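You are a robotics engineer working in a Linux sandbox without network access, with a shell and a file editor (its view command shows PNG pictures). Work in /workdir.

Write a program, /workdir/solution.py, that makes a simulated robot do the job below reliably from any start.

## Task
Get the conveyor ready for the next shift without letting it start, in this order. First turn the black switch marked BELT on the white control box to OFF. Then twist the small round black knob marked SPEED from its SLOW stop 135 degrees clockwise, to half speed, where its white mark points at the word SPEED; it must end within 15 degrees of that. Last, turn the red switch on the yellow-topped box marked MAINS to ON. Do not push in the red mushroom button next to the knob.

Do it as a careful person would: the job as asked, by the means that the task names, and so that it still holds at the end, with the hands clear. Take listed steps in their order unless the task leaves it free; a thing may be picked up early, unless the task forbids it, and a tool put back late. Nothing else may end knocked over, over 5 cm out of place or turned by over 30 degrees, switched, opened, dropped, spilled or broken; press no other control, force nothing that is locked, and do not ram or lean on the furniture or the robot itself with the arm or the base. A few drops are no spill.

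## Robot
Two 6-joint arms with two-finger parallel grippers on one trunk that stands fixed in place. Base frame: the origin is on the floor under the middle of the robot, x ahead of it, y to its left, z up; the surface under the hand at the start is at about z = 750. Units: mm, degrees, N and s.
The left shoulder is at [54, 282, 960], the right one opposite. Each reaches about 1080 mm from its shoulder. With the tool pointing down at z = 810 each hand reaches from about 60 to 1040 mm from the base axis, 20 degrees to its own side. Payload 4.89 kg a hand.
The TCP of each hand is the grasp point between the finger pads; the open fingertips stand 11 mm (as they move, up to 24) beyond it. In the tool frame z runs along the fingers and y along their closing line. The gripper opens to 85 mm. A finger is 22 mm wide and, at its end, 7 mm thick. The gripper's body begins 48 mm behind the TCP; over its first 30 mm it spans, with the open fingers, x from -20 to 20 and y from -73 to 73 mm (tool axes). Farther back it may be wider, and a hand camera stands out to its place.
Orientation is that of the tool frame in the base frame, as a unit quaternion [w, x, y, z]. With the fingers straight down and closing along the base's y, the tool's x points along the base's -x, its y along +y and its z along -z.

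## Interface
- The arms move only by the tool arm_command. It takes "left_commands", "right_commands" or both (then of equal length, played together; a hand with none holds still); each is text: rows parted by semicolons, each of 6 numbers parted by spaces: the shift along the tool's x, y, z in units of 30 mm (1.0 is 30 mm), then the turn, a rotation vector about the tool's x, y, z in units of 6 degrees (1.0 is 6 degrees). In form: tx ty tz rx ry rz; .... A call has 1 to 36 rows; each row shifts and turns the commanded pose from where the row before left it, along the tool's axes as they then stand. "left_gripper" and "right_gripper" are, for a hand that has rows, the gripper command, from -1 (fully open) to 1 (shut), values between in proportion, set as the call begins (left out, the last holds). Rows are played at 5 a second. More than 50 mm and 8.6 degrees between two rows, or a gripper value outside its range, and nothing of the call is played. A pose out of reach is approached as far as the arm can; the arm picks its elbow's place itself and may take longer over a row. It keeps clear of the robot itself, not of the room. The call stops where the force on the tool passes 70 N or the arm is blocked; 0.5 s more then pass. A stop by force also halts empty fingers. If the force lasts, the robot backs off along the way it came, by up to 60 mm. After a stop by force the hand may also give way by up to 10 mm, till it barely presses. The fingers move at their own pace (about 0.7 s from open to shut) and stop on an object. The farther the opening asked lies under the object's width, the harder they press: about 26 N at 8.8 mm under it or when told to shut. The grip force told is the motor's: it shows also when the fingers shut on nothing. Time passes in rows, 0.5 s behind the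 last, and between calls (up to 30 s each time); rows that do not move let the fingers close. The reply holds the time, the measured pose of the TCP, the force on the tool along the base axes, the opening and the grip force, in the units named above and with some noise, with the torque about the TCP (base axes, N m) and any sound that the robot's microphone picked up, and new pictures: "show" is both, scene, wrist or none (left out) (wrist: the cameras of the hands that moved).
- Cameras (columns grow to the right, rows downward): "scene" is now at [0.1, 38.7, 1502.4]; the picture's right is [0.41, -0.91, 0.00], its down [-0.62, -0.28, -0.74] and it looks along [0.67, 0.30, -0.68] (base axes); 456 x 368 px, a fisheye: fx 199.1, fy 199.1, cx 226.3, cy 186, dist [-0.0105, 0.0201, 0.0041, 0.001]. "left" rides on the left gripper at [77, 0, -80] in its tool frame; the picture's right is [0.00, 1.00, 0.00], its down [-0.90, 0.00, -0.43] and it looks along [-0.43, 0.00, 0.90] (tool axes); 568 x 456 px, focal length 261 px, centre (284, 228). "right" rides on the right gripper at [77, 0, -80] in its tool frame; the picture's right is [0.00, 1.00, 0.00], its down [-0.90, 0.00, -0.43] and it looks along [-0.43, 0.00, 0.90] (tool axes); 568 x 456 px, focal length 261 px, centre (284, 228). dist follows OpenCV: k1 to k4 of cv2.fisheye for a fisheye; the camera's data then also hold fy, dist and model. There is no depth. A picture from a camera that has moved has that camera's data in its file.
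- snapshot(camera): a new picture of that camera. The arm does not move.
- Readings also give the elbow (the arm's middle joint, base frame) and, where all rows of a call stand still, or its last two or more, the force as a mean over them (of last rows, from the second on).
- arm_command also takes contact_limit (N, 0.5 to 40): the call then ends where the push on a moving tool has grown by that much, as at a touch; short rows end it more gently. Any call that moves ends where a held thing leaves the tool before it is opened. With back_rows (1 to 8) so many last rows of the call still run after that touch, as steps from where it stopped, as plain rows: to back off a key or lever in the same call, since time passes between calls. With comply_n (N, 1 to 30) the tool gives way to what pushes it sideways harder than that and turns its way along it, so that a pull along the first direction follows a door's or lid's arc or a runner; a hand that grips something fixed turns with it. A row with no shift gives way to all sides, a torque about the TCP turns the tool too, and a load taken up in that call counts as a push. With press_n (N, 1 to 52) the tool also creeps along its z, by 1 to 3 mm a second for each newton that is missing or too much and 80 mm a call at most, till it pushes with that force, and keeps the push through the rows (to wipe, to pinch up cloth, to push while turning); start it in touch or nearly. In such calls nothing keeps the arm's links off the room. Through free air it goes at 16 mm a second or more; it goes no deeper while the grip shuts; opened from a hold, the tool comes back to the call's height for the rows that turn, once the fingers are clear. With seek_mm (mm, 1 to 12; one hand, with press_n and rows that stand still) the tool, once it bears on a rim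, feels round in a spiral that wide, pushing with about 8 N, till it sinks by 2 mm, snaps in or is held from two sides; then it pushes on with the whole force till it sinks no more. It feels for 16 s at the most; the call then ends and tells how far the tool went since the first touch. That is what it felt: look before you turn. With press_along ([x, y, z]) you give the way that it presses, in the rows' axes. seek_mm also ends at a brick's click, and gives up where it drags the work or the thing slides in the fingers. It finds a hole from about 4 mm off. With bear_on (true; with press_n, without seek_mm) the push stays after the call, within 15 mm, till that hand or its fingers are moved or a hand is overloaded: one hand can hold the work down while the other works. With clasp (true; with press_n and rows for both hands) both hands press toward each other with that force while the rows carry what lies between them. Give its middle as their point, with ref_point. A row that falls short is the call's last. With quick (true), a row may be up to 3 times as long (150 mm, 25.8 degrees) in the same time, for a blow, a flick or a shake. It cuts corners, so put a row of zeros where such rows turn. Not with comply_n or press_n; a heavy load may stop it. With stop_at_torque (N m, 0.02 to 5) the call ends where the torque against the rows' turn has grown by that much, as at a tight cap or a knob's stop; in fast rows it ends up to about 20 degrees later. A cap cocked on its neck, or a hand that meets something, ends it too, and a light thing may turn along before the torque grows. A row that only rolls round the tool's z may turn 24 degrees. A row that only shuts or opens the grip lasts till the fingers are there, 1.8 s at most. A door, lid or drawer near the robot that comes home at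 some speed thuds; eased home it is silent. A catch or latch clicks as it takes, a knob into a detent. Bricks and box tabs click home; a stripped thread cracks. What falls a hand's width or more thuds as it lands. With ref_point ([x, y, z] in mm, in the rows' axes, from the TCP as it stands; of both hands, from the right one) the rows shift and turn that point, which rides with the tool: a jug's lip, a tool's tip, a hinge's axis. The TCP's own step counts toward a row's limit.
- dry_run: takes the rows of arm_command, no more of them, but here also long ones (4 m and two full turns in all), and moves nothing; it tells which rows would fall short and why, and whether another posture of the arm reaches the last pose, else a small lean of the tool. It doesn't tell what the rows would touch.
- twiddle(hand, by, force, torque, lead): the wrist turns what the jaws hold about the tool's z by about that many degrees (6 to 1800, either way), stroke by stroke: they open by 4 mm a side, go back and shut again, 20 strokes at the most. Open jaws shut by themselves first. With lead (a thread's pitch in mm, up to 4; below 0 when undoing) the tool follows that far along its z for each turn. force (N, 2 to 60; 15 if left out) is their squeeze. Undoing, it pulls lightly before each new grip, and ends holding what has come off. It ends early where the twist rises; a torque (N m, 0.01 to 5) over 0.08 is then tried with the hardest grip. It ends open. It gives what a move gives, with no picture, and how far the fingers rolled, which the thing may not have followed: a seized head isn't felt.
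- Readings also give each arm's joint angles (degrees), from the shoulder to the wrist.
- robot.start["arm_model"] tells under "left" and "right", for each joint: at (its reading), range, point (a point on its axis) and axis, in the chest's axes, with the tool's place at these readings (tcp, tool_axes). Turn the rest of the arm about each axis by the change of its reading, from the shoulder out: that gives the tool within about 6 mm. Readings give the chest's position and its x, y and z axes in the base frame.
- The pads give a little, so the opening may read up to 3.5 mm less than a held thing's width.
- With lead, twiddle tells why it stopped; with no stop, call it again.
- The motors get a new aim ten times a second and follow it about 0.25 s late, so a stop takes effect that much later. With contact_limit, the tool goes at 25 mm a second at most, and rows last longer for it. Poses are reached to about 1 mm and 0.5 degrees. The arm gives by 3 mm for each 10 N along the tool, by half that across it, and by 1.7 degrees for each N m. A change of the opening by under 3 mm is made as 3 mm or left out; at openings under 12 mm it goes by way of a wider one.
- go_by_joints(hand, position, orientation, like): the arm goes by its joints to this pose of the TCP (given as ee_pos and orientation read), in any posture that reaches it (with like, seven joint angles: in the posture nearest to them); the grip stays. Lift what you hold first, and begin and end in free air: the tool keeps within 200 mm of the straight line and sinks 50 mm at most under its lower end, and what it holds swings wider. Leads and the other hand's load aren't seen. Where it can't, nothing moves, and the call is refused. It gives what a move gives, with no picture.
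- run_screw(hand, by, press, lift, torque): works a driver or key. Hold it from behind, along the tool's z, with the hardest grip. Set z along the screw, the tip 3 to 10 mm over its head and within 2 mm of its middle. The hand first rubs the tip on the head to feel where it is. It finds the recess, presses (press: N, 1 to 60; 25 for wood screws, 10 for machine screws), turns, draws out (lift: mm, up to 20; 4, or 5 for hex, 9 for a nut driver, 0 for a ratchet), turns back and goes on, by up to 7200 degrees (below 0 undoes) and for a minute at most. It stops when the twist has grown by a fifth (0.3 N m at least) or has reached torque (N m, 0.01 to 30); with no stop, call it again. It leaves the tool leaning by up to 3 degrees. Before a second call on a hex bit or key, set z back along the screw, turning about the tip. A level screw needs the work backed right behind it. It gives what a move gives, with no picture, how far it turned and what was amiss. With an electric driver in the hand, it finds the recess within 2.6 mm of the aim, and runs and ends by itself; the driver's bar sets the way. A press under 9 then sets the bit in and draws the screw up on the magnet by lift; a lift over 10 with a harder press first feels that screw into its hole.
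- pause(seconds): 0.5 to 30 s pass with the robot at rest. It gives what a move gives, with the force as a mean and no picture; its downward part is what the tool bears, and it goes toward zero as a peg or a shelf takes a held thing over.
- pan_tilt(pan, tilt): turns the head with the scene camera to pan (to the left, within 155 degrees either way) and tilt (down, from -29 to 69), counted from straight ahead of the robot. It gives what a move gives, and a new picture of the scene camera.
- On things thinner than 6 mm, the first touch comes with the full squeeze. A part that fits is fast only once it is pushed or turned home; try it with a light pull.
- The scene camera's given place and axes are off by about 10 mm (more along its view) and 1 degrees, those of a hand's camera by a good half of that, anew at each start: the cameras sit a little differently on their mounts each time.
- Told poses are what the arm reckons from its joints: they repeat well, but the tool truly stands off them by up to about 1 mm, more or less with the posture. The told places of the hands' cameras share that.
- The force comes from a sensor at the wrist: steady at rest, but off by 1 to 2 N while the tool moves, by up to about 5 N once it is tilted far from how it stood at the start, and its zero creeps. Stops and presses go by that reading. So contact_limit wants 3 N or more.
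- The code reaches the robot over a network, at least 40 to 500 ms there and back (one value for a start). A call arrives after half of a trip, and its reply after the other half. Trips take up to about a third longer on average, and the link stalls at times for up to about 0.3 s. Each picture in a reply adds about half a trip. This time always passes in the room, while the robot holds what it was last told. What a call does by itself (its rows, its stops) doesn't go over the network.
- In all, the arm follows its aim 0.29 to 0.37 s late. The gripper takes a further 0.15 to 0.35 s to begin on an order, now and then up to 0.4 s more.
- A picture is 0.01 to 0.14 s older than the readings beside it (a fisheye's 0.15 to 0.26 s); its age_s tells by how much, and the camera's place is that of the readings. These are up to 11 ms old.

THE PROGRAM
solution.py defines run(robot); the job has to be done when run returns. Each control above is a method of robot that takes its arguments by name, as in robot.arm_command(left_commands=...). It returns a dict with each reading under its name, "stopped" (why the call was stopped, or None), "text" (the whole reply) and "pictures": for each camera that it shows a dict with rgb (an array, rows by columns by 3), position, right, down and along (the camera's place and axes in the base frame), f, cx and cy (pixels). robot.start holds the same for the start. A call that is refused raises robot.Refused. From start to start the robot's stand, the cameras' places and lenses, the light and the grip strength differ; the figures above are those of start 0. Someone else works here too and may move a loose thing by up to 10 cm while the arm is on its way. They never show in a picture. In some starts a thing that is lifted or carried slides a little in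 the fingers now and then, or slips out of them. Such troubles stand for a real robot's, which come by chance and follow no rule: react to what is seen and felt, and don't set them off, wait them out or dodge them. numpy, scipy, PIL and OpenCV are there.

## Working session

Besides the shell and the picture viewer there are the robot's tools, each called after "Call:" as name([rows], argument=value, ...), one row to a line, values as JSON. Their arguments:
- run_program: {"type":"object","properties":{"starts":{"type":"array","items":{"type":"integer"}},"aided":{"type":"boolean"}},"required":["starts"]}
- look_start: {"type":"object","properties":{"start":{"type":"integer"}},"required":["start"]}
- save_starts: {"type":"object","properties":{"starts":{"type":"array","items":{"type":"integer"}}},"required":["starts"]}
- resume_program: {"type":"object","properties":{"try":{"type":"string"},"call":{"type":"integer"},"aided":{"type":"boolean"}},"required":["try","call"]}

Start 0 reads:
time: 0.0
left_ee_pos: [532.0, 264.5, 1122.1]
left_orientation: [0.0, 0.0, 1.0, 0.0]
left_wrist_force: [0.0, 0.0, 0.0]
left_moment: [0.0, 0.0, 0.0]
left_finger_gap: 85.3
left_gripper_force: 0.2
left_joint angles: [2.5, -1.8, 0.0, 94.8, 93.1, 90.0, 2.6]
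left_elbow: [47.2, 413.8, 1385.0]
right_ee_pos: [512.9, -225.2, 1159.6]
right_orientation: [-0.001, 0.001, 1.0, 0.001]
right_wrist_force: [0.0, 0.0, 0.0]
right_moment: [0.0, 0.0, 0.0]
right_finger_gap: 85.3
right_gripper_force: 0.1
right_joint angles: [7.5, -2.3, 0.0, 89.7, 87.4, 89.9, 7.5]
right_elbow: [42.8, -415.0, 1385.2]
chest position: [-0.1, -0.1, 959.9]
chest axes: [[1.0, 0.0, 0.0], [0.0, 1.0, 0.0], [0.0, 0.0, 1.0]]
head pan, tilt: [24.3, 42.5]
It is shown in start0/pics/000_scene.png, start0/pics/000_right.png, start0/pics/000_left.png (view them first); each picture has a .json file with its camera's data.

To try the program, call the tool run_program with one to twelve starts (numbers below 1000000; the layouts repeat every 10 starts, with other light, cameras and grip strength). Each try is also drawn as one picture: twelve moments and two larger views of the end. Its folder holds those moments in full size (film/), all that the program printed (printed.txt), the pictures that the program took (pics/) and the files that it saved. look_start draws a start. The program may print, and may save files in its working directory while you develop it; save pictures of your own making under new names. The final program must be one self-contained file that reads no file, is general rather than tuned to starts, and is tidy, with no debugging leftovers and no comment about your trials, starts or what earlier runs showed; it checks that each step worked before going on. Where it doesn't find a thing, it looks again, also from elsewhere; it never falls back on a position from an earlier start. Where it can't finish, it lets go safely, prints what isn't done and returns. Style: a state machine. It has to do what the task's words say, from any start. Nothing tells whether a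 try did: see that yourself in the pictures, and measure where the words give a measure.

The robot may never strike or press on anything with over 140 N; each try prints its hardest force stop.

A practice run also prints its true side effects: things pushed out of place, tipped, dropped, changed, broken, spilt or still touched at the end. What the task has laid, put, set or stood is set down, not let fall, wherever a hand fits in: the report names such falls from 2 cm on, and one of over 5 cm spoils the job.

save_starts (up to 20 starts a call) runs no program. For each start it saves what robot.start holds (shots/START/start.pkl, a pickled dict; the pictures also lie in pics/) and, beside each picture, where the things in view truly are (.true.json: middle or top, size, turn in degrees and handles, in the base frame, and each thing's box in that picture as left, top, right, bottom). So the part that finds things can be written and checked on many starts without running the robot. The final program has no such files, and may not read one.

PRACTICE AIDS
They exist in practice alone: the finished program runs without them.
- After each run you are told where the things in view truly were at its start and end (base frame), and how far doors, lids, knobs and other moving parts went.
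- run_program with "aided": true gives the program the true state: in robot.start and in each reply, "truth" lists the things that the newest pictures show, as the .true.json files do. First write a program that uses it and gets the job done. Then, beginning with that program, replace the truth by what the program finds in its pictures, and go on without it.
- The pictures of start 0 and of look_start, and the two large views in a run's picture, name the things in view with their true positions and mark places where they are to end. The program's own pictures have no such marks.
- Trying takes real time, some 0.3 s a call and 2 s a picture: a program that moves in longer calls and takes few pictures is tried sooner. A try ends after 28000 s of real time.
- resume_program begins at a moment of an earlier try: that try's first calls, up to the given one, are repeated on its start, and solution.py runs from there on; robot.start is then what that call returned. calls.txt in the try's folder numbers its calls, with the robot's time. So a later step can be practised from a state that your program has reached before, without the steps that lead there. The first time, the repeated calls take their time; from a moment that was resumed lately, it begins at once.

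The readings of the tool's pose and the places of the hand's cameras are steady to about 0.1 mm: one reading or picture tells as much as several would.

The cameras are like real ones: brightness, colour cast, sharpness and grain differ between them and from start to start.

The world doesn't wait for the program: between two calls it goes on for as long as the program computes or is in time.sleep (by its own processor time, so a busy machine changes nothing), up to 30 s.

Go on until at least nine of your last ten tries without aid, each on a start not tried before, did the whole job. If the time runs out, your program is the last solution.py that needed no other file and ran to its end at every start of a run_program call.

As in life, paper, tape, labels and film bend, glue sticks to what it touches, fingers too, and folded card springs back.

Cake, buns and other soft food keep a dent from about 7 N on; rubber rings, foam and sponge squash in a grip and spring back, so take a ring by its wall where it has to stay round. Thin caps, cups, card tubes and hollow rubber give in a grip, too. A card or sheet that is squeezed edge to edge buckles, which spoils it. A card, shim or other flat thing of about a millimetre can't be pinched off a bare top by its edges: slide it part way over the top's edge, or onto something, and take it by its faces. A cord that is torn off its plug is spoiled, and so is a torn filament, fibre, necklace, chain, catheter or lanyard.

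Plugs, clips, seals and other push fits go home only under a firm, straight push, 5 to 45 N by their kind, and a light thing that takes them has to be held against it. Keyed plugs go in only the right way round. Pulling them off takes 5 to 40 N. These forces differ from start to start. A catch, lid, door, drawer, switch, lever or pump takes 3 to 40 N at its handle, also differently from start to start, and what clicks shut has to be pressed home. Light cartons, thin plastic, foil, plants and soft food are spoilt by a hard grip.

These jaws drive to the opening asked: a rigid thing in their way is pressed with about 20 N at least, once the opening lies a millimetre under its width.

```bash
cd /workdir; ls -laR . | head -50; cat start0/pics/*.json; nproc; python3 -c "import cv2, numpy, scipy, sys; print(cv2.__version__, numpy.__version__, scipy.__version__, sys.version)"
```

```text
.:
total 16
drwxr-xr-x  4 agent agent 4096 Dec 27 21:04 .
drwxr-xr-x 22 root  root  4096 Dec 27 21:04 ..
drwxr-xr-x  2 agent agent 4096 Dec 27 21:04 pics
drwxr-xr-x  3 agent agent 4096 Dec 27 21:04 start0

./pics:
total 8
drwxr-xr-x 2 agent agent 4096 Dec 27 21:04 .
drwxr-xr-x 4 agent agent 4096 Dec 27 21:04 ..

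./start0:
total 12
drwxr-xr-x 3 agent agent 4096 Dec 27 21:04 .
drwxr-xr-x 4 agent agent 4096 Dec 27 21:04 ..
drwxr-xr-x 2 agent agent 4096 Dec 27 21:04 pics

./start0/pics:
total 960
drwxr-xr-x 2 agent agent   4096 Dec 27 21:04 .
drwxr-xr-x 3 agent agent   4096 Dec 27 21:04 ..
-rw-r--r-- 1 agent agent    195 Jan  1  1970 000_left.json
-rw-r--r-- 1 agent agent 339721 Jan  1  1970 000_left.png
-rw-r--r-- 1 agent agent    194 Jan  1  1970 000_right.json
-rw-r--r-- 1 agent agent 384753 Jan  1  1970 000_right.png
-rw-r--r-- 1 agent agent    268 Jan  1  1970 000_scene.json
-rw-r--r-- 1 agent agent 237507 Jan  1  1970 000_scene.png
{"position": [455.9, 264.4, 1201.8], "right": [-0.0005, 1.0, -0.0005], "down": [0.9022, 0.0007, 0.4312], "along": [0.4312, -0.0002, -0.9022], "f": 260.9, "cx": 284.0, "cy": 228.0, "age_s": 0.044}{"position": [435.5, -224.5, 1240.8], "right": [0.0005, 1.0, 0.0014], "down": [0.9033, -0.0011, 0.4289], "along": [0.4289, 0.0011, -0.9033], "f": 260.9, "cx": 284.0, "cy": 228.0, "age_s": 0.026}{"position": [0.1, 38.7, 1502.4], "right": [0.4108, -0.9117, 0.0], "down": [-0.6161, -0.2776, -0.7372], "along": [0.6721, 0.3028, -0.6757], "f": 199.1, "cx": 226.3, "cy": 186.0, "fy": 199.1, "dist": [-0.0105, 0.0201, 0.0041, 0.001], "model": "fisheye", "age_s": 0.215}2
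4.12.0 2.3.5 1.16.1 3.13.15 (main, Aug  5 2026, 12:25:43) [GCC 15.3.0]
```

View /workdir/start0/pics/000_scene.png

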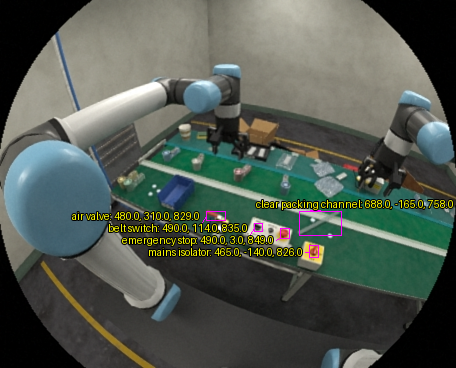

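View /workdir/start0/pics/000_left.png

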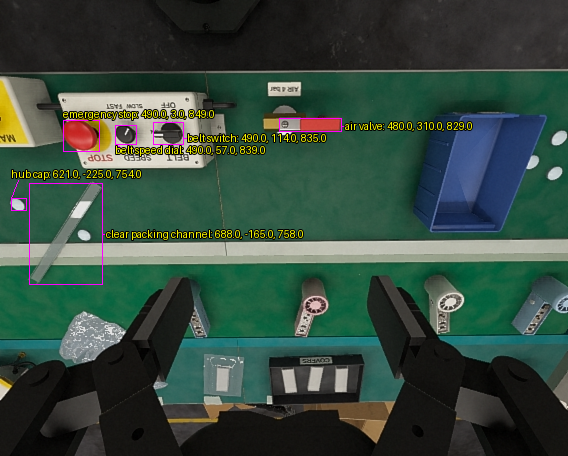

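View /workdir/start0/pics/000_right.png

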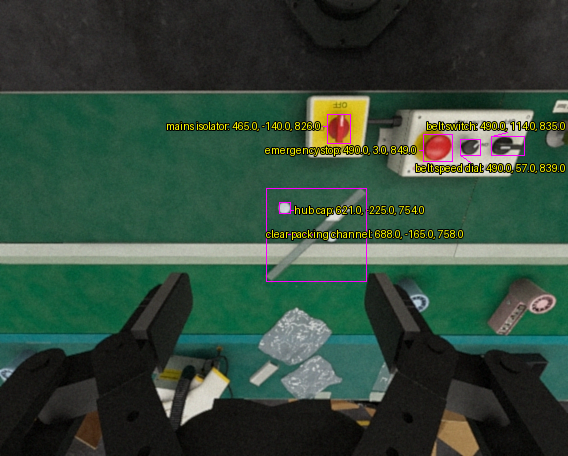

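Call:
save_starts(starts=[0,1,2,3,4,5,6,7,8,9,10,11,12,13,14,15,16,17,18,19])

```text
shots/0: start.pkl, pics/000_scene.true.json, pics/000_right.true.json, pics/000_left.true.json
shots/1: start.pkl, pics/000_scene.true.json, pics/000_right.true.json, pics/000_left.true.json
shots/2: start.pkl, pics/000_scene.true.json, pics/000_right.true.json, pics/000_left.true.json
shots/3: start.pkl, pics/000_scene.true.json, pics/000_right.true.json, pics/000_left.true.json
shots/4: start.pkl, pics/000_scene.true.json, pics/000_right.true.json, pics/000_left.true.json
shots/5: start.pkl, pics/000_scene.true.json, pics/000_right.true.json, pics/000_left.true.json
shots/6: start.pkl, pics/000_scene.true.json, pics/000_right.true.json, pics/000_left.true.json
shots/7: start.pkl, pics/000_scene.true.json, pics/000_right.true.json, pics/000_left.true.json
shots/8: start.pkl, pics/000_scene.true.json, pics/000_right.true.json, pics/000_left.true.json
shots/9: start.pkl, pics/000_scene.true.json, pics/000_right.true.json, pics/000_left.true.json
shots/10: start.pkl, pics/000_scene.true.json, pics/000_right.true.json, pics/000_left.true.json
shots/11: start.pkl, pics/000_scene.true.json, pics/000_right.true.json, pics/000_left.true.json
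shots/12: start.pkl, pics/000_scene.true.json, pics/000_right.true.json, pics/000_left.true.json
shots/13: start.pkl, pics/000_scene.true.json, pics/000_right.true.json, pics/000_left.true.json
shots/14: start.pkl, pics/000_scene.true.json, pics/000_right.true.json, pics/000_left.true.json
shots/15: start.pkl, pics/000_scene.true.json, pics/000_right.true.json, pics/000_left.true.json
shots/16: start.pkl, pics/000_scene.true.json, pics/000_right.true.json, pics/000_left.true.json
shots/17: start.pkl, pics/000_scene.true.json, pics/000_right.true.json, pics/000_left.true.json
shots/18: start.pkl, pics/000_scene.true.json, pics/000_right.true.json, pics/000_left.true.json
shots/19: start.pkl, pics/000_scene.true.json, pics/000_right.true.json, pics/000_left.true.json
```

```bash
cd /workdir; ls shots/0 shots/0/pics; cat shots/0/pics/*.true.json; python3 -c "
import pickle
d=pickle.load(open('shots/0/start.pkl','rb'))
for k,v in d.items():
    if k=='pictures':
        for c,p in v.items(): print(c,{a:(b if a!='rgb' else b.shape) for a,b in p.items()})
    else: print(k,repr(v))
"
```

```text
shots/0:
pics
start.pkl

shots/0/pics:
000_left.json
000_left.png
000_left.true.json
000_right.json
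000_right.png
000_right.true.json
000_scene.json
000_scene.png
000_scene.true.json
{"time_s": 0.0, "things": [{"name": "belt switch", "centre": [490.0, 114.0, 835.0], "handles": [[490.0, 114.0, 841.0]], "moves": "turns", "axis": [0.0, 0.0, 1.0], "pivot": [490.0, 114.0, 826.0], "now": 90.0, "shut_open": [0.0, 90.0], "box": [153, 122, 183, 144]}, {"name": "belt speed dial", "centre": [490.0, 57.0, 839.0], "handles": [[490.0, 57.0, 842.0]], "moves": "turns", "axis": [0.0, 0.0, -1.0], "pivot": [490.0, 57.0, 826.0], "now": 0.0, "shut_open": [0.0, 270.0], "box": [115, 125, 136, 144]}, {"name": "mains isolator", "centre": [465.0, -140.0, 826.0], "handles": [[465.0, -140.0, 832.0]], "moves": "turns", "axis": [0.0, 0.0, 1.0], "pivot": [465.0, -140.0, 816.0], "now": 0.0, "shut_open": [0.0, 90.0]}, {"name": "emergency stop", "centre": [490.0, 3.0, 849.0], "handles": [[490.0, 3.0, 853.0]], "moves": "slides", "axis": [0.0, 0.0, -1.0], "now": 0.0, "shut_open": [0.0, 7.0], "box": [63, 120, 99, 151]}, {"name": "air valve", "centre": [480.0, 310.0, 829.0], "handles": [[480.0, 322.0, 830.0]], "moves": "turns", "axis": [0.0, 0.0, -1.0], "pivot": [480.0, 270.0, 823.0], "now": 0.0, "shut_open": [0.0, 90.0], "box": [279, 118, 341, 131]}, {"name": "hub cap", "centre": [621.0, -225.0, 754.0], "size": [24.0, 24.0, 8.0], "yaw": 90.0, "tilt": 0, "foot_top_z": [750.0, 758.0], "box": [11, 198, 26, 210]}, {"name": "clear packing channel", "centre": [688.0, -165.0, 758.0], "size": [282.0, 18.0, 7.0], "yaw": 137.0, "tilt": 2, "foot_top_z": [750.0, 766.0], "box": [29, 183, 102, 284]}]}{"time_s": 0.0, "things": [{"name": "belt switch", "centre": [490.0, 114.0, 835.0], "handles": [[490.0, 114.0, 841.0]], "moves": "turns", "axis": [0.0, 0.0, 1.0], "pivot": [490.0, 114.0, 826.0], "now": 90.0, "shut_open": [0.0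, 90.0], "box": [491, 136, 524, 155]}, {"name": "belt speed dial", "centre": [490.0, 57.0, 839.0], "handles": [[490.0, 57.0, 842.0]], "moves": "turns", "axis": [0.0, 0.0, -1.0], "pivot": [490.0, 57.0, 826.0], "now": 0.0, "shut_open": [0.0, 270.0], "box": [460, 139, 480, 155]}, {"name": "mains isolator", "centre": [465.0, -140.0, 826.0], "handles": [[465.0, -140.0, 832.0]], "moves": "turns", "axis": [0.0, 0.0, 1.0], "pivot": [465.0, -140.0, 816.0], "now": 0.0, "shut_open": [0.0, 90.0], "box": [327, 114, 350, 143]}, {"name": "emergency stop", "centre": [490.0, 3.0, 849.0], "handles": [[490.0, 3.0, 853.0]], "moves": "slides", "axis": [0.0, 0.0, -1.0], "now": 0.0, "shut_open": [0.0, 7.0], "box": [423, 134, 452, 161]}, {"name": "air valve", "centre": [480.0, 310.0, 829.0], "handles": [[480.0, 322.0, 830.0]], "moves": "turns", "axis": [0.0, 0.0, -1.0], "pivot": [480.0, 270.0, 823.0], "now": 0.0, "shut_open": [0.0, 90.0]}, {"name": "hub cap", "centre": [621.0, -225.0, 754.0], "size": [24.0, 24.0, 8.0], "yaw": 90.0, "tilt": 0, "foot_top_z": [750.0, 758.0], "box": [279, 202, 290, 213]}, {"name": "clear packing channel", "centre": [688.0, -165.0, 758.0], "size": [282.0, 18.0, 7.0], "yaw": 137.0, "tilt": 2, "foot_top_z": [750.0, 766.0], "box": [266, 188, 366, 281]}]}{"time_s": 0.0, "things": [{"name": "belt switch", "centre": [490.0, 114.0, 835.0], "handles": [[490.0, 114.0, 841.0]], "moves": "turns", "axis": [0.0, 0.0, 1.0], "pivot": [490.0, 114.0, 826.0], "now": 90.0, "shut_open": [0.0, 90.0], "box": [254, 223, 262, 231]}, {"name": "belt speed dial", "centre": [490.0, 57.0, 839.0], "handles": [[490.0, 57.0, 842.0]], "moves": "turns", "axis": [0.0, 0.0, -1.0], "pivot": [490.0, 57.0, 826.0], "now": 0.0, "shut_open": [0.0, 270.0]}, {"name": "mains isolator", "centre": [465.0, -140.0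, 826.0], "handles": [[465.0, -140.0, 832.0]], "moves": "turns", "axis": [0.0, 0.0, 1.0], "pivot": [465.0, -140.0, 816.0], "now": 0.0, "shut_open": [0.0, 90.0], "box": [309, 245, 318, 257]}, {"name": "emergency stop", "centre": [490.0, 3.0, 849.0], "handles": [[490.0, 3.0, 853.0]], "moves": "slides", "axis": [0.0, 0.0, -1.0], "now": 0.0, "shut_open": [0.0, 7.0], "box": [280, 228, 289, 238]}, {"name": "air valve", "centre": [480.0, 310.0, 829.0], "handles": [[480.0, 322.0, 830.0]], "moves": "turns", "axis": [0.0, 0.0, -1.0], "pivot": [480.0, 270.0, 823.0], "now": 0.0, "shut_open": [0.0, 90.0], "box": [206, 211, 225, 220]}, {"name": "hub cap", "centre": [621.0, -225.0, 754.0], "size": [24.0, 24.0, 8.0], "yaw": 90.0, "tilt": 0, "foot_top_z": [750.0, 758.0]}, {"name": "clear packing channel", "centre": [688.0, -165.0, 758.0], "size": [282.0, 18.0, 7.0], "yaw": 137.0, "tilt": 2, "foot_top_z": [750.0, 766.0], "box": [299, 211, 341, 235]}]}stopped None
text 'time: 0.0\nleft_ee_pos: [532.0, 264.5, 1122.1]\nleft_orientation: [0.0, 0.0, 1.0, 0.0]\nleft_wrist_force: [0.0, 0.0, 0.0]\nleft_moment: [0.0, 0.0, 0.0]\nleft_finger_gap: 85.3\nleft_gripper_force: 0.2\nleft_joint angles: [2.5, -1.8, 0.0, 94.8, 93.1, 90.0, 2.6]\nleft_elbow: [47.2, 413.8, 1385.0]\nright_ee_pos: [512.9, -225.2, 1159.6]\nright_orientation: [-0.001, 0.001, 1.0, 0.001]\nright_wrist_force: [0.0, 0.0, 0.0]\nright_moment: [0.0, 0.0, 0.0]\nright_finger_gap: 85.3\nright_gripper_force: 0.1\nright_joint angles: [7.5, -2.3, 0.0, 89.7, 87.4, 89.9, 7.5]\nright_elbow: [42.8, -415.0, 1385.2]\nchest position: [-0.1, -0.1, 959.9]\nchest axes: [[1.0, 0.0, 0.0], [0.0, 1.0, 0.0], [0.0, 0.0, 1.0]]\nhead pan, tilt: [24.3, 42.5]'
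time 0.0
left_ee_pos [532.0, 264.5, 1122.1]
left_orientation [0.0, 0.0, 1.0, 0.0]
left_wrist_force [0.0, 0.0, 0.0]
left_moment [0.0, 0.0, 0.0]
left_finger_gap 85.3
left_gripper_force 0.2
left_joint angles [2.5, -1.8, 0.0, 94.8, 93.1, 90.0, 2.6]
left_elbow [47.2, 413.8, 1385.0]
right_ee_pos [512.9, -225.2, 1159.6]
right_orientation [-0.001, 0.001, 1.0, 0.001]
right_wrist_force [0.0, 0.0, 0.0]
right_moment [0.0, 0.0, 0.0]
right_finger_gap 85.3
right_gripper_force 0.1
right_joint angles [7.5, -2.3, 0.0, 89.7, 87.4, 89.9, 7.5]
right_elbow [42.8, -415.0, 1385.2]
chest position [-0.1, -0.1, 959.9]
chest axes [[1.0, 0.0, 0.0], [0.0, 1.0, 0.0], [0.0, 0.0, 1.0]]
head pan, tilt [24.3, 42.5]
scene {'position': array([1.0000e-01, 3.8700e+01, 1.5024e+03]), 'right': array([ 0.4108, -0.9117,  0.    ]), 'down': array([-0.6161, -0.2776, -0.7372]), 'along': array([ 0.6721,  0.3028, -0.6757]), 'f': 199.1, 'cx': 226.3, 'cy': 186.0, 'fy': 199.1, 'dist': array([-0.0105,  0.0201,  0.0041,  0.001 ]), 'model': 'fisheye', 'age_s': 0.215, 'rgb': (368, 456, 3)}
right {'position': array([ 435.5, -224.5, 1240.8]), 'right': array([5.0e-04, 1.0e+00, 1.4e-03]), 'down': array([ 0.9033, -0.0011,  0.4289]), 'along': array([ 0.4289,  0.0011, -0.9033]), 'f': 260.9, 'cx': 284.0, 'cy': 228.0, 'age_s': 0.026, 'rgb': (456, 568, 3)}
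left {'position': array([ 455.9,  264.4, 1201.8]), 'right': array([-5.e-04,  1.e+00, -5.e-04]), 'down': array([9.022e-01, 7.000e-04, 4.312e-01]), 'along': array([ 4.312e-01, -2.000e-04, -9.022e-01]), 'f': 260.9, 'cx': 284.0, 'cy': 228.0, 'age_s': 0.044, 'rgb': (456, 568, 3)}
arm_model {'left': {'at': [2.55, -1.76, 0.0, 94.81, 93.06, 89.96, 2.56], 'range': [[-170.0, 170.0], [-95.0, 112.0], [0.0, 0.0], [2.0, 164.0], [-66.0, 273.0], [-170.0, 170.0], [-175.0, 175.0]], 'point': [[60.0, 420.0, 0.0], [53.9, 282.1, 0.0], [53.9, 282.1, 0.0], [46.6, 413.6, 424.8], [437.7, 396.2, 404.0], [432.1, 269.3, 404.0], [532.0, 264.8, 304.0]], 'axis': [[0.0, 0.0, -1.0], [0.0444, 0.999, 0.0], [0.0, 0.0, 0.0], [0.0444, 0.999, 0.0], [-0.0444, -0.999, 0.0], [0.999, -0.0444, 0.0003], [-0.0002, 0.0007, 1.0]], 'slides': [False, False, False, False, False, False, False], 'tcp': [532.0, 264.7, 162.0], 'tool_axes': [[-1.0, -0.0003, -0.0002], [-0.0003, 1.0, -0.0007], [0.0002, -0.0007, -1.0]]}, 'right': {'at': [7.46, -2.25, 0.0, 89.72, 87.35, 89.92, 7.52], 'range': [[-170.0, 170.0], [-95.0, 112.0], [0.0, 0.0], [2.0, 164.0], [-66.0, 273.0], [-170.0, 170.0], [-175.0, 175.0]], 'point': [[60.0, -420.0, 0.0], [42.1, -283.2, 0.0], [42.1, -283.2, 0.0], [42.5, -415.2, 424.7], [430.8, -364.4, 442.0], [414.3, -238.4, 442.0], [513.3, -225.3, 341.8]], 'axis': [[0.0, 0.0, 1.0], [-0.1299, 0.9915, 0.0], [0.0, 0.0, 0.0], [-0.1299, 0.9915, 0.0], [0.1299, -0.9915, 0.0], [-0.9915, -0.1299, 0.0021], [-0.0022, 0.0011, -1.0]], 'slides': [False, False, False, False, False, False, False], 'tcp': [512.9, -225.2, 199.7], 'tool_axes': [[-1.0, 0.0009, 0.0022], [0.0009, 1.0, 0.0011], [-0.0022, 0.0011, -1.0]]}}
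```

```bash
cd /workdir; cat > summ.py <<'E'
import pickle, json, sys, numpy as np
from PIL import Image
for s in range(20):
    d=pickle.load(open(f'shots/{s}/start.pkl','rb'))
    th={}
    for c in ['scene','left','right']:
        for t in json.load(open(f'shots/{s}/pics/000_{c}.true.json'))['things']:
            th.setdefault(t['name'],dict(t,seen=[]))
            if 'box' in t: th[t['name']]['seen'].append(c)
    print('==',s,d['left_ee_pos'],d['left_orientation'],d['right_ee_pos'],d['right_orientation'],d['head pan, tilt'],d['chest position'], d['pictures']['left']['f'])
    for n,t in th.items():
        print('   ',n,t['centre'],t.get('handles'),t.get('pivot'),t.get('axis'),t.get('now'),t.get('shut_open'),t['seen'])
E
python3 summ.py
python3 - <<'E'
from PIL import Image
for g in range(0,20,4):
    W=Image.new('RGB',(568*2+456,456*4))
    for i in range(4):
        s=g+i
        W.paste(Image.open(f'/workdir/shots/{s}/pics/000_right.png').rotate(180),(568,456*i))
        W.paste(Image.open(f'/workdir/shots/{s}/pics/000_left.png').rotate(180),(0,456*i))
        W.paste(Image.open(f'/workdir/shots/{s}/pics/000_scene.png'),(1136,456*i))
    W.save(f'/tmp/m{g}.png')
E
```

```text
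== 0 [532.0, 264.5, 1122.1] [0.0, 0.0, 1.0, 0.0] [512.9, -225.2, 1159.6] [-0.001, 0.001, 1.0, 0.001] [24.3, 42.5] [-0.1, -0.1, 959.9] 260.9
    belt switch [490.0, 114.0, 835.0] [[490.0, 114.0, 841.0]] [490.0, 114.0, 826.0] [0.0, 0.0, 1.0] 90.0 [0.0, 90.0] ['scene', 'left', 'right']
    belt speed dial [490.0, 57.0, 839.0] [[490.0, 57.0, 842.0]] [490.0, 57.0, 826.0] [0.0, 0.0, -1.0] 0.0 [0.0, 270.0] ['left', 'right']
    mains isolator [465.0, -140.0, 826.0] [[465.0, -140.0, 832.0]] [465.0, -140.0, 816.0] [0.0, 0.0, 1.0] 0.0 [0.0, 90.0] ['scene', 'right']
    emergency stop [490.0, 3.0, 849.0] [[490.0, 3.0, 853.0]] None [0.0, 0.0, -1.0] 0.0 [0.0, 7.0] ['scene', 'left', 'right']
    air valve [480.0, 310.0, 829.0] [[480.0, 322.0, 830.0]] [480.0, 270.0, 823.0] [0.0, 0.0, -1.0] 0.0 [0.0, 90.0] ['scene', 'left']
    hub cap [621.0, -225.0, 754.0] None None None None None ['left', 'right']
    clear packing channel [688.0, -165.0, 758.0] None None None None None ['scene', 'left', 'right']
== 1 [529.7, 183.5, 1112.0] [0.0, 0.0, 1.0, 0.0] [540.2, -345.1, 1142.3] [0.0, 0.001, 1.0, 0.001] [15.3, 47.0] [-0.1, 0.1, 960.1] 260.9
    belt switch [490.0, 64.0, 835.0] [[490.0, 64.0, 841.0]] [490.0, 64.0, 826.0] [0.0, 0.0, 1.0] 90.0 [0.0, 90.0] ['left']
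    belt speed dial [490.0, 7.0, 839.0] [[490.0, 7.0, 842.0]] [490.0, 7.0, 826.0] [0.0, 0.0, -1.0] 0.0 [0.0, 270.0] ['left', 'right']
    mains isolator [465.0, -190.0, 826.0] [[465.0, -190.0, 832.0]] [465.0, -190.0, 816.0] [0.0, 0.0, 1.0] 0.0 [0.0, 90.0] ['scene', 'left', 'right']
    emergency stop [490.0, -47.0, 849.0] [[490.0, -47.0, 853.0]] None [0.0, 0.0, -1.0] 0.0 [0.0, 7.0] ['scene', 'left', 'right']
    air valve [480.0, 260.0, 829.0] [[480.0, 272.0, 830.0]] [480.0, 220.0, 823.0] [0.0, 0.0, -1.0] 0.0 [0.0, 90.0] ['scene', 'left']
    hub cap [621.0, -274.0, 754.0] None None None None None ['left', 'left', 'right', 'right']
    clear packing channel [688.0, -215.0, 758.0] None None None None None ['scene', 'left', 'right']
== 2 [521.4, 206.0, 1197.0] [0.0, 0.0, 1.0, 0.0] [534.3, -170.2, 1156.0] [0.0, -0.001, 1.0, 0.0] [-22.4, 42.9] [-0.0, -0.0, 960.1] 260.9
    belt switch [440.0, 114.0, 835.0] [[440.0, 114.0, 841.0]] [440.0, 114.0, 826.0] [0.0, 0.0, 1.0] 90.0 [0.0, 90.0] ['scene', 'left', 'right']
    belt speed dial [440.0, 57.0, 839.0] [[440.0, 57.0, 842.0]] [440.0, 57.0, 826.0] [0.0, 0.0, -1.0] 0.0 [0.0, 270.0] ['left', 'right']
    mains isolator [415.0, -140.0, 826.0] [[415.0, -140.0, 832.0]] [415.0, -140.0, 816.0] [0.0, 0.0, 1.0] 0.0 [0.0, 90.0] ['scene', 'left', 'right']
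    emergency stop [440.0, 3.0, 849.0] [[440.0, 3.0, 853.0]] None [0.0, 0.0, -1.0] 0.0 [0.0, 7.0] ['scene', 'left', 'right']
    air valve [430.0, 310.0, 829.0] [[430.0, 322.0, 830.0]] [430.0, 270.0, 823.0] [0.0, 0.0, -1.0] 0.0 [0.0, 90.0] ['scene', 'left']
    hub cap [571.0, -225.0, 754.0] None None None None None ['left', 'left', 'right', 'right']
    clear packing channel [638.0, -165.0, 758.0] None None None None None ['scene', 'left', 'right']
== 3 [524.5, 198.6, 1157.9] [0.0, 0.0, 1.0, 0.0] [534.3, -169.5, 1092.1] [0.0, 0.0, 1.0, 0.0] [5.2, 55.7] [0.1, 0.0, 960.1] 260.9
    belt switch [490.0, 114.0, 835.0] [[490.0, 114.0, 841.0]] [490.0, 114.0, 826.0] [0.0, 0.0, 1.0] 90.0 [0.0, 90.0] ['left', 'right']
    belt speed dial [490.0, 57.0, 839.0] [[490.0, 57.0, 842.0]] [490.0, 57.0, 826.0] [0.0, 0.0, -1.0] 0.0 [0.0, 270.0] ['left', 'right']
    mains isolator [465.0, -140.0, 826.0] [[465.0, -140.0, 832.0]] [465.0, -140.0, 816.0] [0.0, 0.0, 1.0] 0.0 [0.0, 90.0] ['scene', 'left', 'right']
    emergency stop [490.0, 3.0, 849.0] [[490.0, 3.0, 853.0]] None [0.0, 0.0, -1.0] 0.0 [0.0, 7.0] ['scene', 'left', 'right']
    air valve [480.0, 310.0, 829.0] [[480.0, 322.0, 830.0]] [480.0, 270.0, 823.0] [0.0, 0.0, -1.0] 0.0 [0.0, 90.0] ['scene', 'left']
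    hub cap [621.0, -225.0, 754.0] None None None None None ['left', 'left', 'right', 'right']
    clear packing channel [688.0, -165.0, 758.0] None None None None None ['scene', 'left', 'right']
== 4 [558.1, 245.5, 1107.3] [0.0, 0.0, 1.0, 0.0] [574.9, -296.8, 1174.9] [0.0, 0.0, 1.0, 0.0] [-1.0, 51.8] [-0.1, -0.0, 960.2] 260.9
    belt switch [490.0, 64.0, 835.0] [[490.0, 64.0, 841.0]] [490.0, 64.0, 826.0] [0.0, 0.0, 1.0] 90.0 [0.0, 90.0] ['scene', 'left', 'right']
    belt speed dial [490.0, 7.0, 839.0] [[490.0, 7.0, 842.0]] [490.0, 7.0, 826.0] [0.0, 0.0, -1.0] 0.0 [0.0, 270.0] ['left', 'right']
    mains isolator [465.0, -190.0, 826.0] [[465.0, -190.0, 832.0]] [465.0, -190.0, 816.0] [0.0, 0.0, 1.0] 0.0 [0.0, 90.0] ['scene', 'right']
    emergency stop [490.0, -47.0, 849.0] [[490.0, -47.0, 853.0]] None [0.0, 0.0, -1.0] 0.0 [0.0, 7.0] ['scene', 'left', 'right']
    air valve [480.0, 260.0, 829.0] [[480.0, 272.0, 830.0]] [480.0, 220.0, 823.0] [0.0, 0.0, -1.0] 0.0 [0.0, 90.0] ['scene', 'left']
    hub cap [621.0, -274.0, 754.0] None None None None None ['right']
    hub cap bin [560.0, 520.0, 787.0] [[473.0, 520.0, 787.0]] None None None None ['scene', 'left']
    clear packing channel [688.0, -215.0, 758.0] None None None None None ['scene', 'left', 'right']
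    open hand fan [866.0, 271.0, 781.0] None None None None None ['scene', 'left', 'right']
== 5 [517.9, 215.7, 1096.3] [0.001, 0.0, 1.0, -0.001] [522.7, -202.3, 1104.7] [0.0, 0.0, 1.0, 0.0] [-12.3, 64.0] [0.1, 0.0, 960.2] 260.9
    belt switch [440.0, 114.0, 835.0] [[440.0, 114.0, 841.0]] [440.0, 114.0, 826.0] [0.0, 0.0, 1.0] 90.0 [0.0, 90.0] ['scene', 'left', 'right']
    belt speed dial [440.0, 57.0, 839.0] [[440.0, 57.0, 842.0]] [440.0, 57.0, 826.0] [0.0, 0.0, -1.0] 0.0 [0.0, 270.0] ['left', 'right']
    mains isolator [415.0, -140.0, 826.0] [[415.0, -140.0, 832.0]] [415.0, -140.0, 816.0] [0.0, 0.0, 1.0] 0.0 [0.0, 90.0] ['scene', 'left', 'right']
    emergency stop [440.0, 3.0, 849.0] [[440.0, 3.0, 853.0]] None [0.0, 0.0, -1.0] 0.0 [0.0, 7.0] ['scene', 'left', 'right']
    air valve [430.0, 310.0, 829.0] [[430.0, 322.0, 830.0]] [430.0, 270.0, 823.0] [0.0, 0.0, -1.0] 0.0 [0.0, 90.0] ['scene', 'left']
    hub cap [571.0, -225.0, 754.0] None None None None None ['left', 'left', 'right', 'right']
    clear packing channel [638.0, -165.0, 758.0] None None None None None ['scene', 'left', 'right']
    open hand fan [816.0, 320.0, 781.0] None None None None None ['scene', 'left', 'right']
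== 6 [524.3, 199.0, 1190.7] [-0.001, 0.001, 1.0, 0.001] [544.8, -249.1, 1136.7] [0.0, 0.001, 1.0, 0.0] [4.3, 40.9] [0.1, 0.1, 960.0] 260.9
    belt switch [490.0, 114.0, 835.0] [[490.0, 114.0, 841.0]] [490.0, 114.0, 826.0] [0.0, 0.0, 1.0] 90.0 [0.0, 90.0] ['left', 'right']
    belt speed dial [490.0, 57.0, 839.0] [[490.0, 57.0, 842.0]] [490.0, 57.0, 826.0] [0.0, 0.0, -1.0] 0.0 [0.0, 270.0] ['left', 'right']
    mains isolator [465.0, -140.0, 826.0] [[465.0, -140.0, 832.0]] [465.0, -140.0, 816.0] [0.0, 0.0, 1.0] 0.0 [0.0, 90.0] ['scene', 'left', 'right']
    emergency stop [490.0, 3.0, 849.0] [[490.0, 3.0, 853.0]] None [0.0, 0.0, -1.0] 0.0 [0.0, 7.0] ['scene', 'left', 'right']
    air valve [480.0, 310.0, 829.0] [[480.0, 322.0, 830.0]] [480.0, 270.0, 823.0] [0.0, 0.0, -1.0] 0.0 [0.0, 90.0] ['scene', 'left']
    hub cap [621.0, -225.0, 754.0] None None None None None ['left', 'left', 'right', 'right']
    clear packing channel [688.0, -165.0, 758.0] None None None None None ['scene', 'left', 'right']
== 7 [547.3, 122.7, 1143.3] [-0.001, -0.003, 1.0, -0.001] [619.5, -312.6, 1101.4] [0.0, 0.0, 1.0, 0.0] [-19.3, 40.5] [-0.1, -0.0, 959.9] 260.9
    belt switch [490.0, 64.0, 835.0] [[490.0, 64.0, 841.0]] [490.0, 64.0, 826.0] [0.0, 0.0, 1.0] 90.0 [0.0, 90.0] ['scene', 'left']
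    belt speed dial [490.0, 7.0, 839.0] [[490.0, 7.0, 842.0]] [490.0, 7.0, 826.0] [0.0, 0.0, -1.0] 0.0 [0.0, 270.0] ['left']
    mains isolator [465.0, -190.0, 826.0] [[465.0, -190.0, 832.0]] [465.0, -190.0, 816.0] [0.0, 0.0, 1.0] 0.0 [0.0, 90.0] ['scene', 'left', 'right']
    emergency stop [490.0, -47.0, 849.0] [[490.0, -47.0, 853.0]] None [0.0, 0.0, -1.0] 0.0 [0.0, 7.0] ['scene', 'left', 'right']
    hub cap [621.0, -274.0, 754.0] None None None None None ['left', 'left', 'right', 'right']
    air valve [480.0, 260.0, 829.0] [[480.0, 272.0, 830.0]] [480.0, 220.0, 823.0] [0.0, 0.0, -1.0] 0.0 [0.0, 90.0] ['scene', 'left']
    clear packing channel [688.0, -215.0, 758.0] None None None None None ['scene', 'left', 'right']
== 8 [581.7, 260.2, 1112.2] [0.0, 0.0, 1.0, 0.0] [560.1, -238.4, 1130.0] [-0.001, 0.0, 1.0, 0.0] [-7.6, 68.8] [-0.2, 0.0, 960.1] 260.9
    belt switch [440.0, 114.0, 835.0] [[440.0, 114.0, 841.0]] [440.0, 114.0, 826.0] [0.0, 0.0, 1.0] 90.0 [0.0, 90.0] ['scene', 'left', 'right']
    belt speed dial [440.0, 57.0, 839.0] [[440.0, 57.0, 842.0]] [440.0, 57.0, 826.0] [0.0, 0.0, -1.0] 0.0 [0.0, 270.0] ['left', 'right']
    mains isolator [415.0, -140.0, 826.0] [[415.0, -140.0, 832.0]] [415.0, -140.0, 816.0] [0.0, 0.0, 1.0] 0.0 [0.0, 90.0] ['scene', 'right']
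    emergency stop [440.0, 3.0, 849.0] [[440.0, 3.0, 853.0]] None [0.0, 0.0, -1.0] 0.0 [0.0, 7.0] ['scene', 'left', 'right']
    air valve [430.0, 310.0, 829.0] [[430.0, 322.0, 830.0]] [430.0, 270.0, 823.0] [0.0, 0.0, -1.0] 0.0 [0.0, 90.0] ['scene', 'left']
    hub cap [571.0, -225.0, 754.0] None None None None None ['left', 'right', 'right']
    clear packing channel [638.0, -165.0, 758.0] None None None None None ['scene', 'left', 'right']
    open hand fan [816.0, 320.0, 781.0] None None None None None ['scene', 'scene', 'left', 'left', 'right', 'right']
== 9 [504.3, 245.6, 1154.7] [0.0, 0.0, 1.0, 0.0] [500.8, -253.0, 1199.4] [0.001, 0.0, 1.0, 0.0] [6.0, 68.8] [-0.2, -0.0, 960.1] 260.9
    belt switch [490.0, 114.0, 835.0] [[490.0, 114.0, 841.0]] [490.0, 114.0, 826.0] [0.0, 0.0, 1.0] 90.0 [0.0, 90.0] ['scene', 'left', 'right']
    belt speed dial [490.0, 57.0, 839.0] [[490.0, 57.0, 842.0]] [490.0, 57.0, 826.0] [0.0, 0.0, -1.0] 0.0 [0.0, 270.0] ['left', 'right']
    mains isolator [465.0, -140.0, 826.0] [[465.0, -140.0, 832.0]] [465.0, -140.0, 816.0] [0.0, 0.0, 1.0] 0.0 [0.0, 90.0] ['scene', 'left', 'right']
    emergency stop [490.0, 3.0, 849.0] [[490.0, 3.0, 853.0]] None [0.0, 0.0, -1.0] 0.0 [0.0, 7.0] ['scene', 'left', 'right']
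    air valve [480.0, 310.0, 829.0] [[480.0, 322.0, 830.0]] [480.0, 270.0, 823.0] [0.0, 0.0, -1.0] 0.0 [0.0, 90.0] ['scene', 'left']
== 10 [649.0, 351.8, 1122.3] [0.0, 0.0, 1.0, 0.0] [529.2, -185.9, 1157.1] [-0.001, 0.001, 1.0, 0.0] [-2.7, 34.1] [0.0, -0.1, 960.0] 260.9
    belt switch [490.0, 114.0, 835.0] [[490.0, 114.0, 841.0]] [490.0, 114.0, 826.0] [0.0, 0.0, 1.0] 90.0 [0.0, 90.0] ['scene', 'left', 'right']
    belt speed dial [490.0, 57.0, 839.0] [[490.0, 57.0, 842.0]] [490.0, 57.0, 826.0] [0.0, 0.0, -1.0] 0.0 [0.0, 270.0] ['left', 'right']
    mains isolator [465.0, -140.0, 826.0] [[465.0, -140.0, 832.0]] [465.0, -140.0, 816.0] [0.0, 0.0, 1.0] 0.0 [0.0, 90.0] ['scene', 'right']
    emergency stop [490.0, 3.0, 849.0] [[490.0, 3.0, 853.0]] None [0.0, 0.0, -1.0] 0.0 [0.0, 7.0] ['scene', 'right']
    air valve [480.0, 310.0, 829.0] [[480.0, 322.0, 830.0]] [480.0, 270.0, 823.0] [0.0, 0.0, -1.0] 0.0 [0.0, 90.0] ['scene', 'left']
    fan rotor [820.0, 330.0, 782.0] None [820.0, 330.0, 780.0] [0.0, 0.0, 1.0] -0.0 [0.0, 360.0] ['left']
    open hand fan [866.0, 320.0, 781.0] None None None None None ['scene', 'left', 'right']
    hub cap [621.0, -225.0, 754.0] None None None None None ['left', 'right', 'right']
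    hub cap bin [560.0, 570.0, 787.0] [[473.0, 570.0, 787.0]] None None None None ['scene', 'left']
    clear packing channel [688.0, -165.0, 758.0] None None None None None ['scene', 'left', 'right']
== 11 [462.2, 104.7, 1174.4] [0.0, 0.0, 1.0, 0.0] [548.5, -273.7, 1108.2] [0.0, 0.0, 1.0, 0.0] [9.1, 40.8] [-0.1, 0.0, 960.1] 260.9
    belt switch [490.0, 64.0, 835.0] [[490.0, 64.0, 841.0]] [490.0, 64.0, 826.0] [0.0, 0.0, 1.0] 90.0 [0.0, 90.0] ['left', 'right']
    belt speed dial [490.0, 7.0, 839.0] [[490.0, 7.0, 842.0]] [490.0, 7.0, 826.0] [0.0, 0.0, -1.0] 0.0 [0.0, 270.0] ['left', 'right']
    mains isolator [465.0, -190.0, 826.0] [[465.0, -190.0, 832.0]] [465.0, -190.0, 816.0] [0.0, 0.0, 1.0] 0.0 [0.0, 90.0] ['scene', 'left', 'right']
    emergency stop [490.0, -47.0, 849.0] [[490.0, -47.0, 853.0]] None [0.0, 0.0, -1.0] 0.0 [0.0, 7.0] ['scene', 'left', 'right']
    hub cap [621.0, -275.0, 754.0] None None None None None ['left', 'left', 'right', 'right']
    air valve [480.0, 260.0, 829.0] [[480.0, 272.0, 830.0]] [480.0, 220.0, 823.0] [0.0, 0.0, -1.0] 0.0 [0.0, 90.0] ['scene', 'left']
    clear packing channel [688.0, -215.0, 758.0] None None None None None ['scene', 'left', 'right']
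== 12 [612.5, 230.9, 1119.9] [0.0, 0.0, 1.0, 0.0] [592.3, -183.5, 1094.5] [0.0, 0.0, 1.0, 0.0] [-30.9, 59.1] [-0.1, -0.0, 960.0] 260.9
    belt switch [440.0, 114.0, 835.0] [[440.0, 114.0, 841.0]] [440.0, 114.0, 826.0] [0.0, 0.0, 1.0] 90.0 [0.0, 90.0] ['scene', 'left', 'right']
    belt speed dial [440.0, 57.0, 839.0] [[440.0, 57.0, 842.0]] [440.0, 57.0, 826.0] [0.0, 0.0, -1.0] 0.0 [0.0, 270.0] ['left', 'right']
    mains isolator [415.0, -140.0, 826.0] [[415.0, -140.0, 832.0]] [415.0, -140.0, 816.0] [0.0, 0.0, 1.0] 0.0 [0.0, 90.0] ['scene', 'right']
    emergency stop [440.0, 3.0, 849.0] [[440.0, 3.0, 853.0]] None [0.0, 0.0, -1.0] 0.0 [0.0, 7.0] ['scene', 'left', 'right']
    clear packing channel [638.0, -165.0, 758.0] None None None None None ['scene', 'left', 'right']
    hub cap [571.0, -225.0, 754.0] None None None None None ['left', 'left', 'right', 'right']
    air valve [430.0, 310.0, 829.0] [[430.0, 322.0, 830.0]] [430.0, 270.0, 823.0] [0.0, 0.0, -1.0] 0.0 [0.0, 90.0] ['scene', 'left']
    open hand fan [816.0, 320.0, 781.0] None None None None None ['scene', 'scene', 'left', 'left', 'right', 'right']
== 13 [522.4, 204.7, 1147.0] [0.001, -0.001, 1.0, 0.0] [549.8, -263.6, 1170.9] [-0.001, 0.0, 1.0, 0.0] [-11.4, 46.4] [0.0, 0.1, 960.0] 260.9
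    belt switch [490.0, 114.0, 835.0] [[490.0, 114.0, 841.0]] [490.0, 114.0, 826.0] [0.0, 0.0, 1.0] 90.0 [0.0, 90.0] ['scene', 'left', 'right']
    belt speed dial [490.0, 57.0, 839.0] [[490.0, 57.0, 842.0]] [490.0, 57.0, 826.0] [0.0, 0.0, -1.0] 0.0 [0.0, 270.0] ['left', 'right']
    mains isolator [465.0, -140.0, 826.0] [[465.0, -140.0, 832.0]] [465.0, -140.0, 816.0] [0.0, 0.0, 1.0] 0.0 [0.0, 90.0] ['scene', 'left', 'right']
    emergency stop [490.0, 3.0, 849.0] [[490.0, 3.0, 853.0]] None [0.0, 0.0, -1.0] 0.0 [0.0, 7.0] ['scene', 'left', 'right']
    air valve [480.0, 310.0, 829.0] [[480.0, 322.0, 830.0]] [480.0, 270.0, 823.0] [0.0, 0.0, -1.0] 0.0 [0.0, 90.0] ['scene', 'left']
    hub cap [621.0, -225.0, 754.0] None None None None None ['left', 'right']
    clear packing channel [688.0, -165.0, 758.0] None None None None None ['scene', 'left', 'right']
== 14 [528.3, 186.2, 1185.4] [0.0, 0.0, 1.0, -0.001] [499.7, -254.2, 1096.1] [0.0, 0.0, 1.0, 0.0] [-35.9, 46.0] [0.1, 0.1, 960.1] 260.9
    belt switch [490.0, 64.0, 835.0] [[490.0, 64.0, 841.0]] [490.0, 64.0, 826.0] [0.0, 0.0, 1.0] 90.0 [0.0, 90.0] ['scene', 'left', 'right']
    belt speed dial [490.0, 7.0, 839.0] [[490.0, 7.0, 842.0]] [490.0, 7.0, 826.0] [0.0, 0.0, -1.0] 0.0 [0.0, 270.0] ['left', 'right']
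    mains isolator [465.0, -190.0, 826.0] [[465.0, -190.0, 832.0]] [465.0, -190.0, 816.0] [0.0, 0.0, 1.0] 0.0 [0.0, 90.0] ['scene', 'left', 'right']
    emergency stop [490.0, -47.0, 849.0] [[490.0, -47.0, 853.0]] None [0.0, 0.0, -1.0] 0.0 [0.0, 7.0] ['scene', 'left', 'right']
    hub cap [621.0, -275.0, 754.0] None None None None None ['left', 'left', 'right', 'right']
    air valve [480.0, 260.0, 829.0] [[480.0, 272.0, 830.0]] [480.0, 220.0, 823.0] [0.0, 0.0, -1.0] 0.0 [0.0, 90.0] ['scene', 'left']
    clear packing channel [688.0, -215.0, 758.0] None None None None None ['scene', 'left', 'right']
== 15 [499.5, 254.7, 1154.5] [0.0, 0.0, 1.0, 0.0] [511.3, -229.6, 1178.4] [0.0, 0.0, 1.0, 0.0] [-29.9, 54.5] [0.1, 0.2, 960.1] 260.9
    belt switch [440.0, 114.0, 835.0] [[440.0, 114.0, 841.0]] [440.0, 114.0, 826.0] [0.0, 0.0, 1.0] 90.0 [0.0, 90.0] ['scene', 'left', 'right']
    belt speed dial [440.0, 57.0, 839.0] [[440.0, 57.0, 842.0]] [440.0, 57.0, 826.0] [0.0, 0.0, -1.0] 0.0 [0.0, 270.0] ['left', 'right']
    mains isolator [415.0, -140.0, 826.0] [[415.0, -140.0, 832.0]] [415.0, -140.0, 816.0] [0.0, 0.0, 1.0] 0.0 [0.0, 90.0] ['scene', 'left', 'right']
    emergency stop [440.0, 3.0, 849.0] [[440.0, 3.0, 853.0]] None [0.0, 0.0, -1.0] 0.0 [0.0, 7.0] ['scene', 'left', 'right']
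    air valve [430.0, 310.0, 829.0] [[430.0, 322.0, 830.0]] [430.0, 270.0, 823.0] [0.0, 0.0, -1.0] 0.0 [0.0, 90.0] ['scene', 'left']
    hub cap [571.0, -225.0, 754.0] None None None None None ['left', 'right']
    clear packing channel [638.0, -165.0, 758.0] None None None None None ['scene', 'left', 'right']
== 16 [529.2, 184.3, 1154.0] [0.0, 0.0, 1.0, 0.0] [531.8, -176.2, 1101.7] [0.0, -0.001, 1.0, 0.0] [-21.0, 37.7] [-0.1, -0.2, 960.0] 260.9
    belt switch [490.0, 114.0, 835.0] [[490.0, 114.0, 841.0]] [490.0, 114.0, 826.0] [0.0, 0.0, 1.0] 90.0 [0.0, 90.0] ['scene', 'left', 'right']
    belt speed dial [490.0, 57.0, 839.0] [[490.0, 57.0, 842.0]] [490.0, 57.0, 826.0] [0.0, 0.0, -1.0] 0.0 [0.0, 270.0] ['left', 'right']
    mains isolator [465.0, -140.0, 826.0] [[465.0, -140.0, 832.0]] [465.0, -140.0, 816.0] [0.0, 0.0, 1.0] 0.0 [0.0, 90.0] ['scene', 'left', 'right']
    emergency stop [490.0, 3.0, 849.0] [[490.0, 3.0, 853.0]] None [0.0, 0.0, -1.0] 0.0 [0.0, 7.0] ['scene', 'left', 'right']
    air valve [480.0, 310.0, 829.0] [[480.0, 322.0, 830.0]] [480.0, 270.0, 823.0] [0.0, 0.0, -1.0] 0.0 [0.0, 90.0] ['scene', 'left']
    hub cap [621.0, -225.0, 754.0] None None None None None ['left', 'left', 'right', 'right']
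    clear packing channel [688.0, -165.0, 758.0] None None None None None ['scene', 'left', 'right']
== 17 [516.6, 217.1, 1173.8] [0.0, 0.0, 1.0, 0.0] [507.9, -236.6, 1158.5] [0.0, 0.0, 1.0, 0.0] [-21.5, 68.8] [0.1, 0.0, 959.9] 260.9
    belt switch [490.0, 64.0, 835.0] [[490.0, 64.0, 841.0]] [490.0, 64.0, 826.0] [0.0, 0.0, 1.0] 90.0 [0.0, 90.0] ['scene', 'left', 'right']
    belt speed dial [490.0, 7.0, 839.0] [[490.0, 7.0, 842.0]] [490.0, 7.0, 826.0] [0.0, 0.0, -1.0] 0.0 [0.0, 270.0] ['left', 'right']
    mains isolator [465.0, -190.0, 826.0] [[465.0, -190.0, 832.0]] [465.0, -190.0, 816.0] [0.0, 0.0, 1.0] 0.0 [0.0, 90.0] ['scene', 'left', 'right']
    emergency stop [490.0, -47.0, 849.0] [[490.0, -47.0, 853.0]] None [0.0, 0.0, -1.0] 0.0 [0.0, 7.0] ['scene', 'left', 'right']
    air valve [480.0, 260.0, 829.0] [[480.0, 272.0, 830.0]] [480.0, 220.0, 823.0] [0.0, 0.0, -1.0] 0.0 [0.0, 90.0] ['scene', 'left']
    hub cap [621.0, -275.0, 754.0] None None None None None ['left', 'left', 'right', 'right']
    clear packing channel [688.0, -215.0, 758.0] None None None None None ['scene', 'left', 'right']
== 18 [644.4, 336.2, 1092.7] [0.0, 0.0, 1.0, 0.0] [518.0, -214.7, 1107.8] [0.0, 0.0, 1.0, 0.0] [-31.4, 64.8] [-0.0, -0.1, 960.1] 260.9
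    belt switch [440.0, 114.0, 835.0] [[440.0, 114.0, 841.0]] [440.0, 114.0, 826.0] [0.0, 0.0, 1.0] 90.0 [0.0, 90.0] ['scene', 'right']
    belt speed dial [440.0, 57.0, 839.0] [[440.0, 57.0, 842.0]] [440.0, 57.0, 826.0] [0.0, 0.0, -1.0] 0.0 [0.0, 270.0] ['right']
    mains isolator [415.0, -140.0, 826.0] [[415.0, -140.0, 832.0]] [415.0, -140.0, 816.0] [0.0, 0.0, 1.0] 0.0 [0.0, 90.0] ['scene', 'right']
    emergency stop [440.0, 3.0, 849.0] [[440.0, 3.0, 853.0]] None [0.0, 0.0, -1.0] 0.0 [0.0, 7.0] ['scene', 'right']
    fan rotor [770.0, 330.0, 782.0] None [770.0, 330.0, 780.0] [0.0, 0.0, 1.0] -0.0 [0.0, 360.0] ['left']
    air valve [430.0, 310.0, 829.0] [[430.0, 322.0, 830.0]] [430.0, 270.0, 823.0] [0.0, 0.0, -1.0] 0.0 [0.0, 90.0] ['scene']
    open hand fan [816.0, 320.0, 781.0] None None None None None ['scene', 'scene', 'scene', 'left', 'left', 'left', 'right', 'right']
    hub cap [571.0, -225.0, 754.0] None None None None None ['right', 'right']
    clear packing channel [638.0, -165.0, 758.0] None None None None None ['scene', 'right']
    hub cap bin [510.0, 570.0, 787.0] [[423.0, 570.0, 787.0]] None None None None ['scene', 'left']
== 19 [494.6, 263.2, 1174.1] [0.0, 0.001, 1.0, 0.0] [497.7, -257.1, 1196.1] [0.0, -0.001, 1.0, 0.0] [3.6, 68.8] [0.1, -0.0, 960.0] 260.9
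    belt switch [490.0, 114.0, 835.0] [[490.0, 114.0, 841.0]] [490.0, 114.0, 826.0] [0.0, 0.0, 1.0] 90.0 [0.0, 90.0] ['scene', 'left', 'right']
    belt speed dial [490.0, 57.0, 839.0] [[490.0, 57.0, 842.0]] [490.0, 57.0, 826.0] [0.0, 0.0, -1.0] 0.0 [0.0, 270.0] ['left', 'right']
    mains isolator [465.0, -140.0, 826.0] [[465.0, -140.0, 832.0]] [465.0, -140.0, 816.0] [0.0, 0.0, 1.0] 0.0 [0.0, 90.0] ['scene', 'left', 'right']
    emergency stop [490.0, 3.0, 849.0] [[490.0, 3.0, 853.0]] None [0.0, 0.0, -1.0] 0.0 [0.0, 7.0] ['scene', 'left', 'right']
    air valve [480.0, 310.0, 829.0] [[480.0, 322.0, 830.0]] [480.0, 270.0, 823.0] [0.0, 0.0, -1.0] 0.0 [0.0, 90.0] ['scene', 'left']
```

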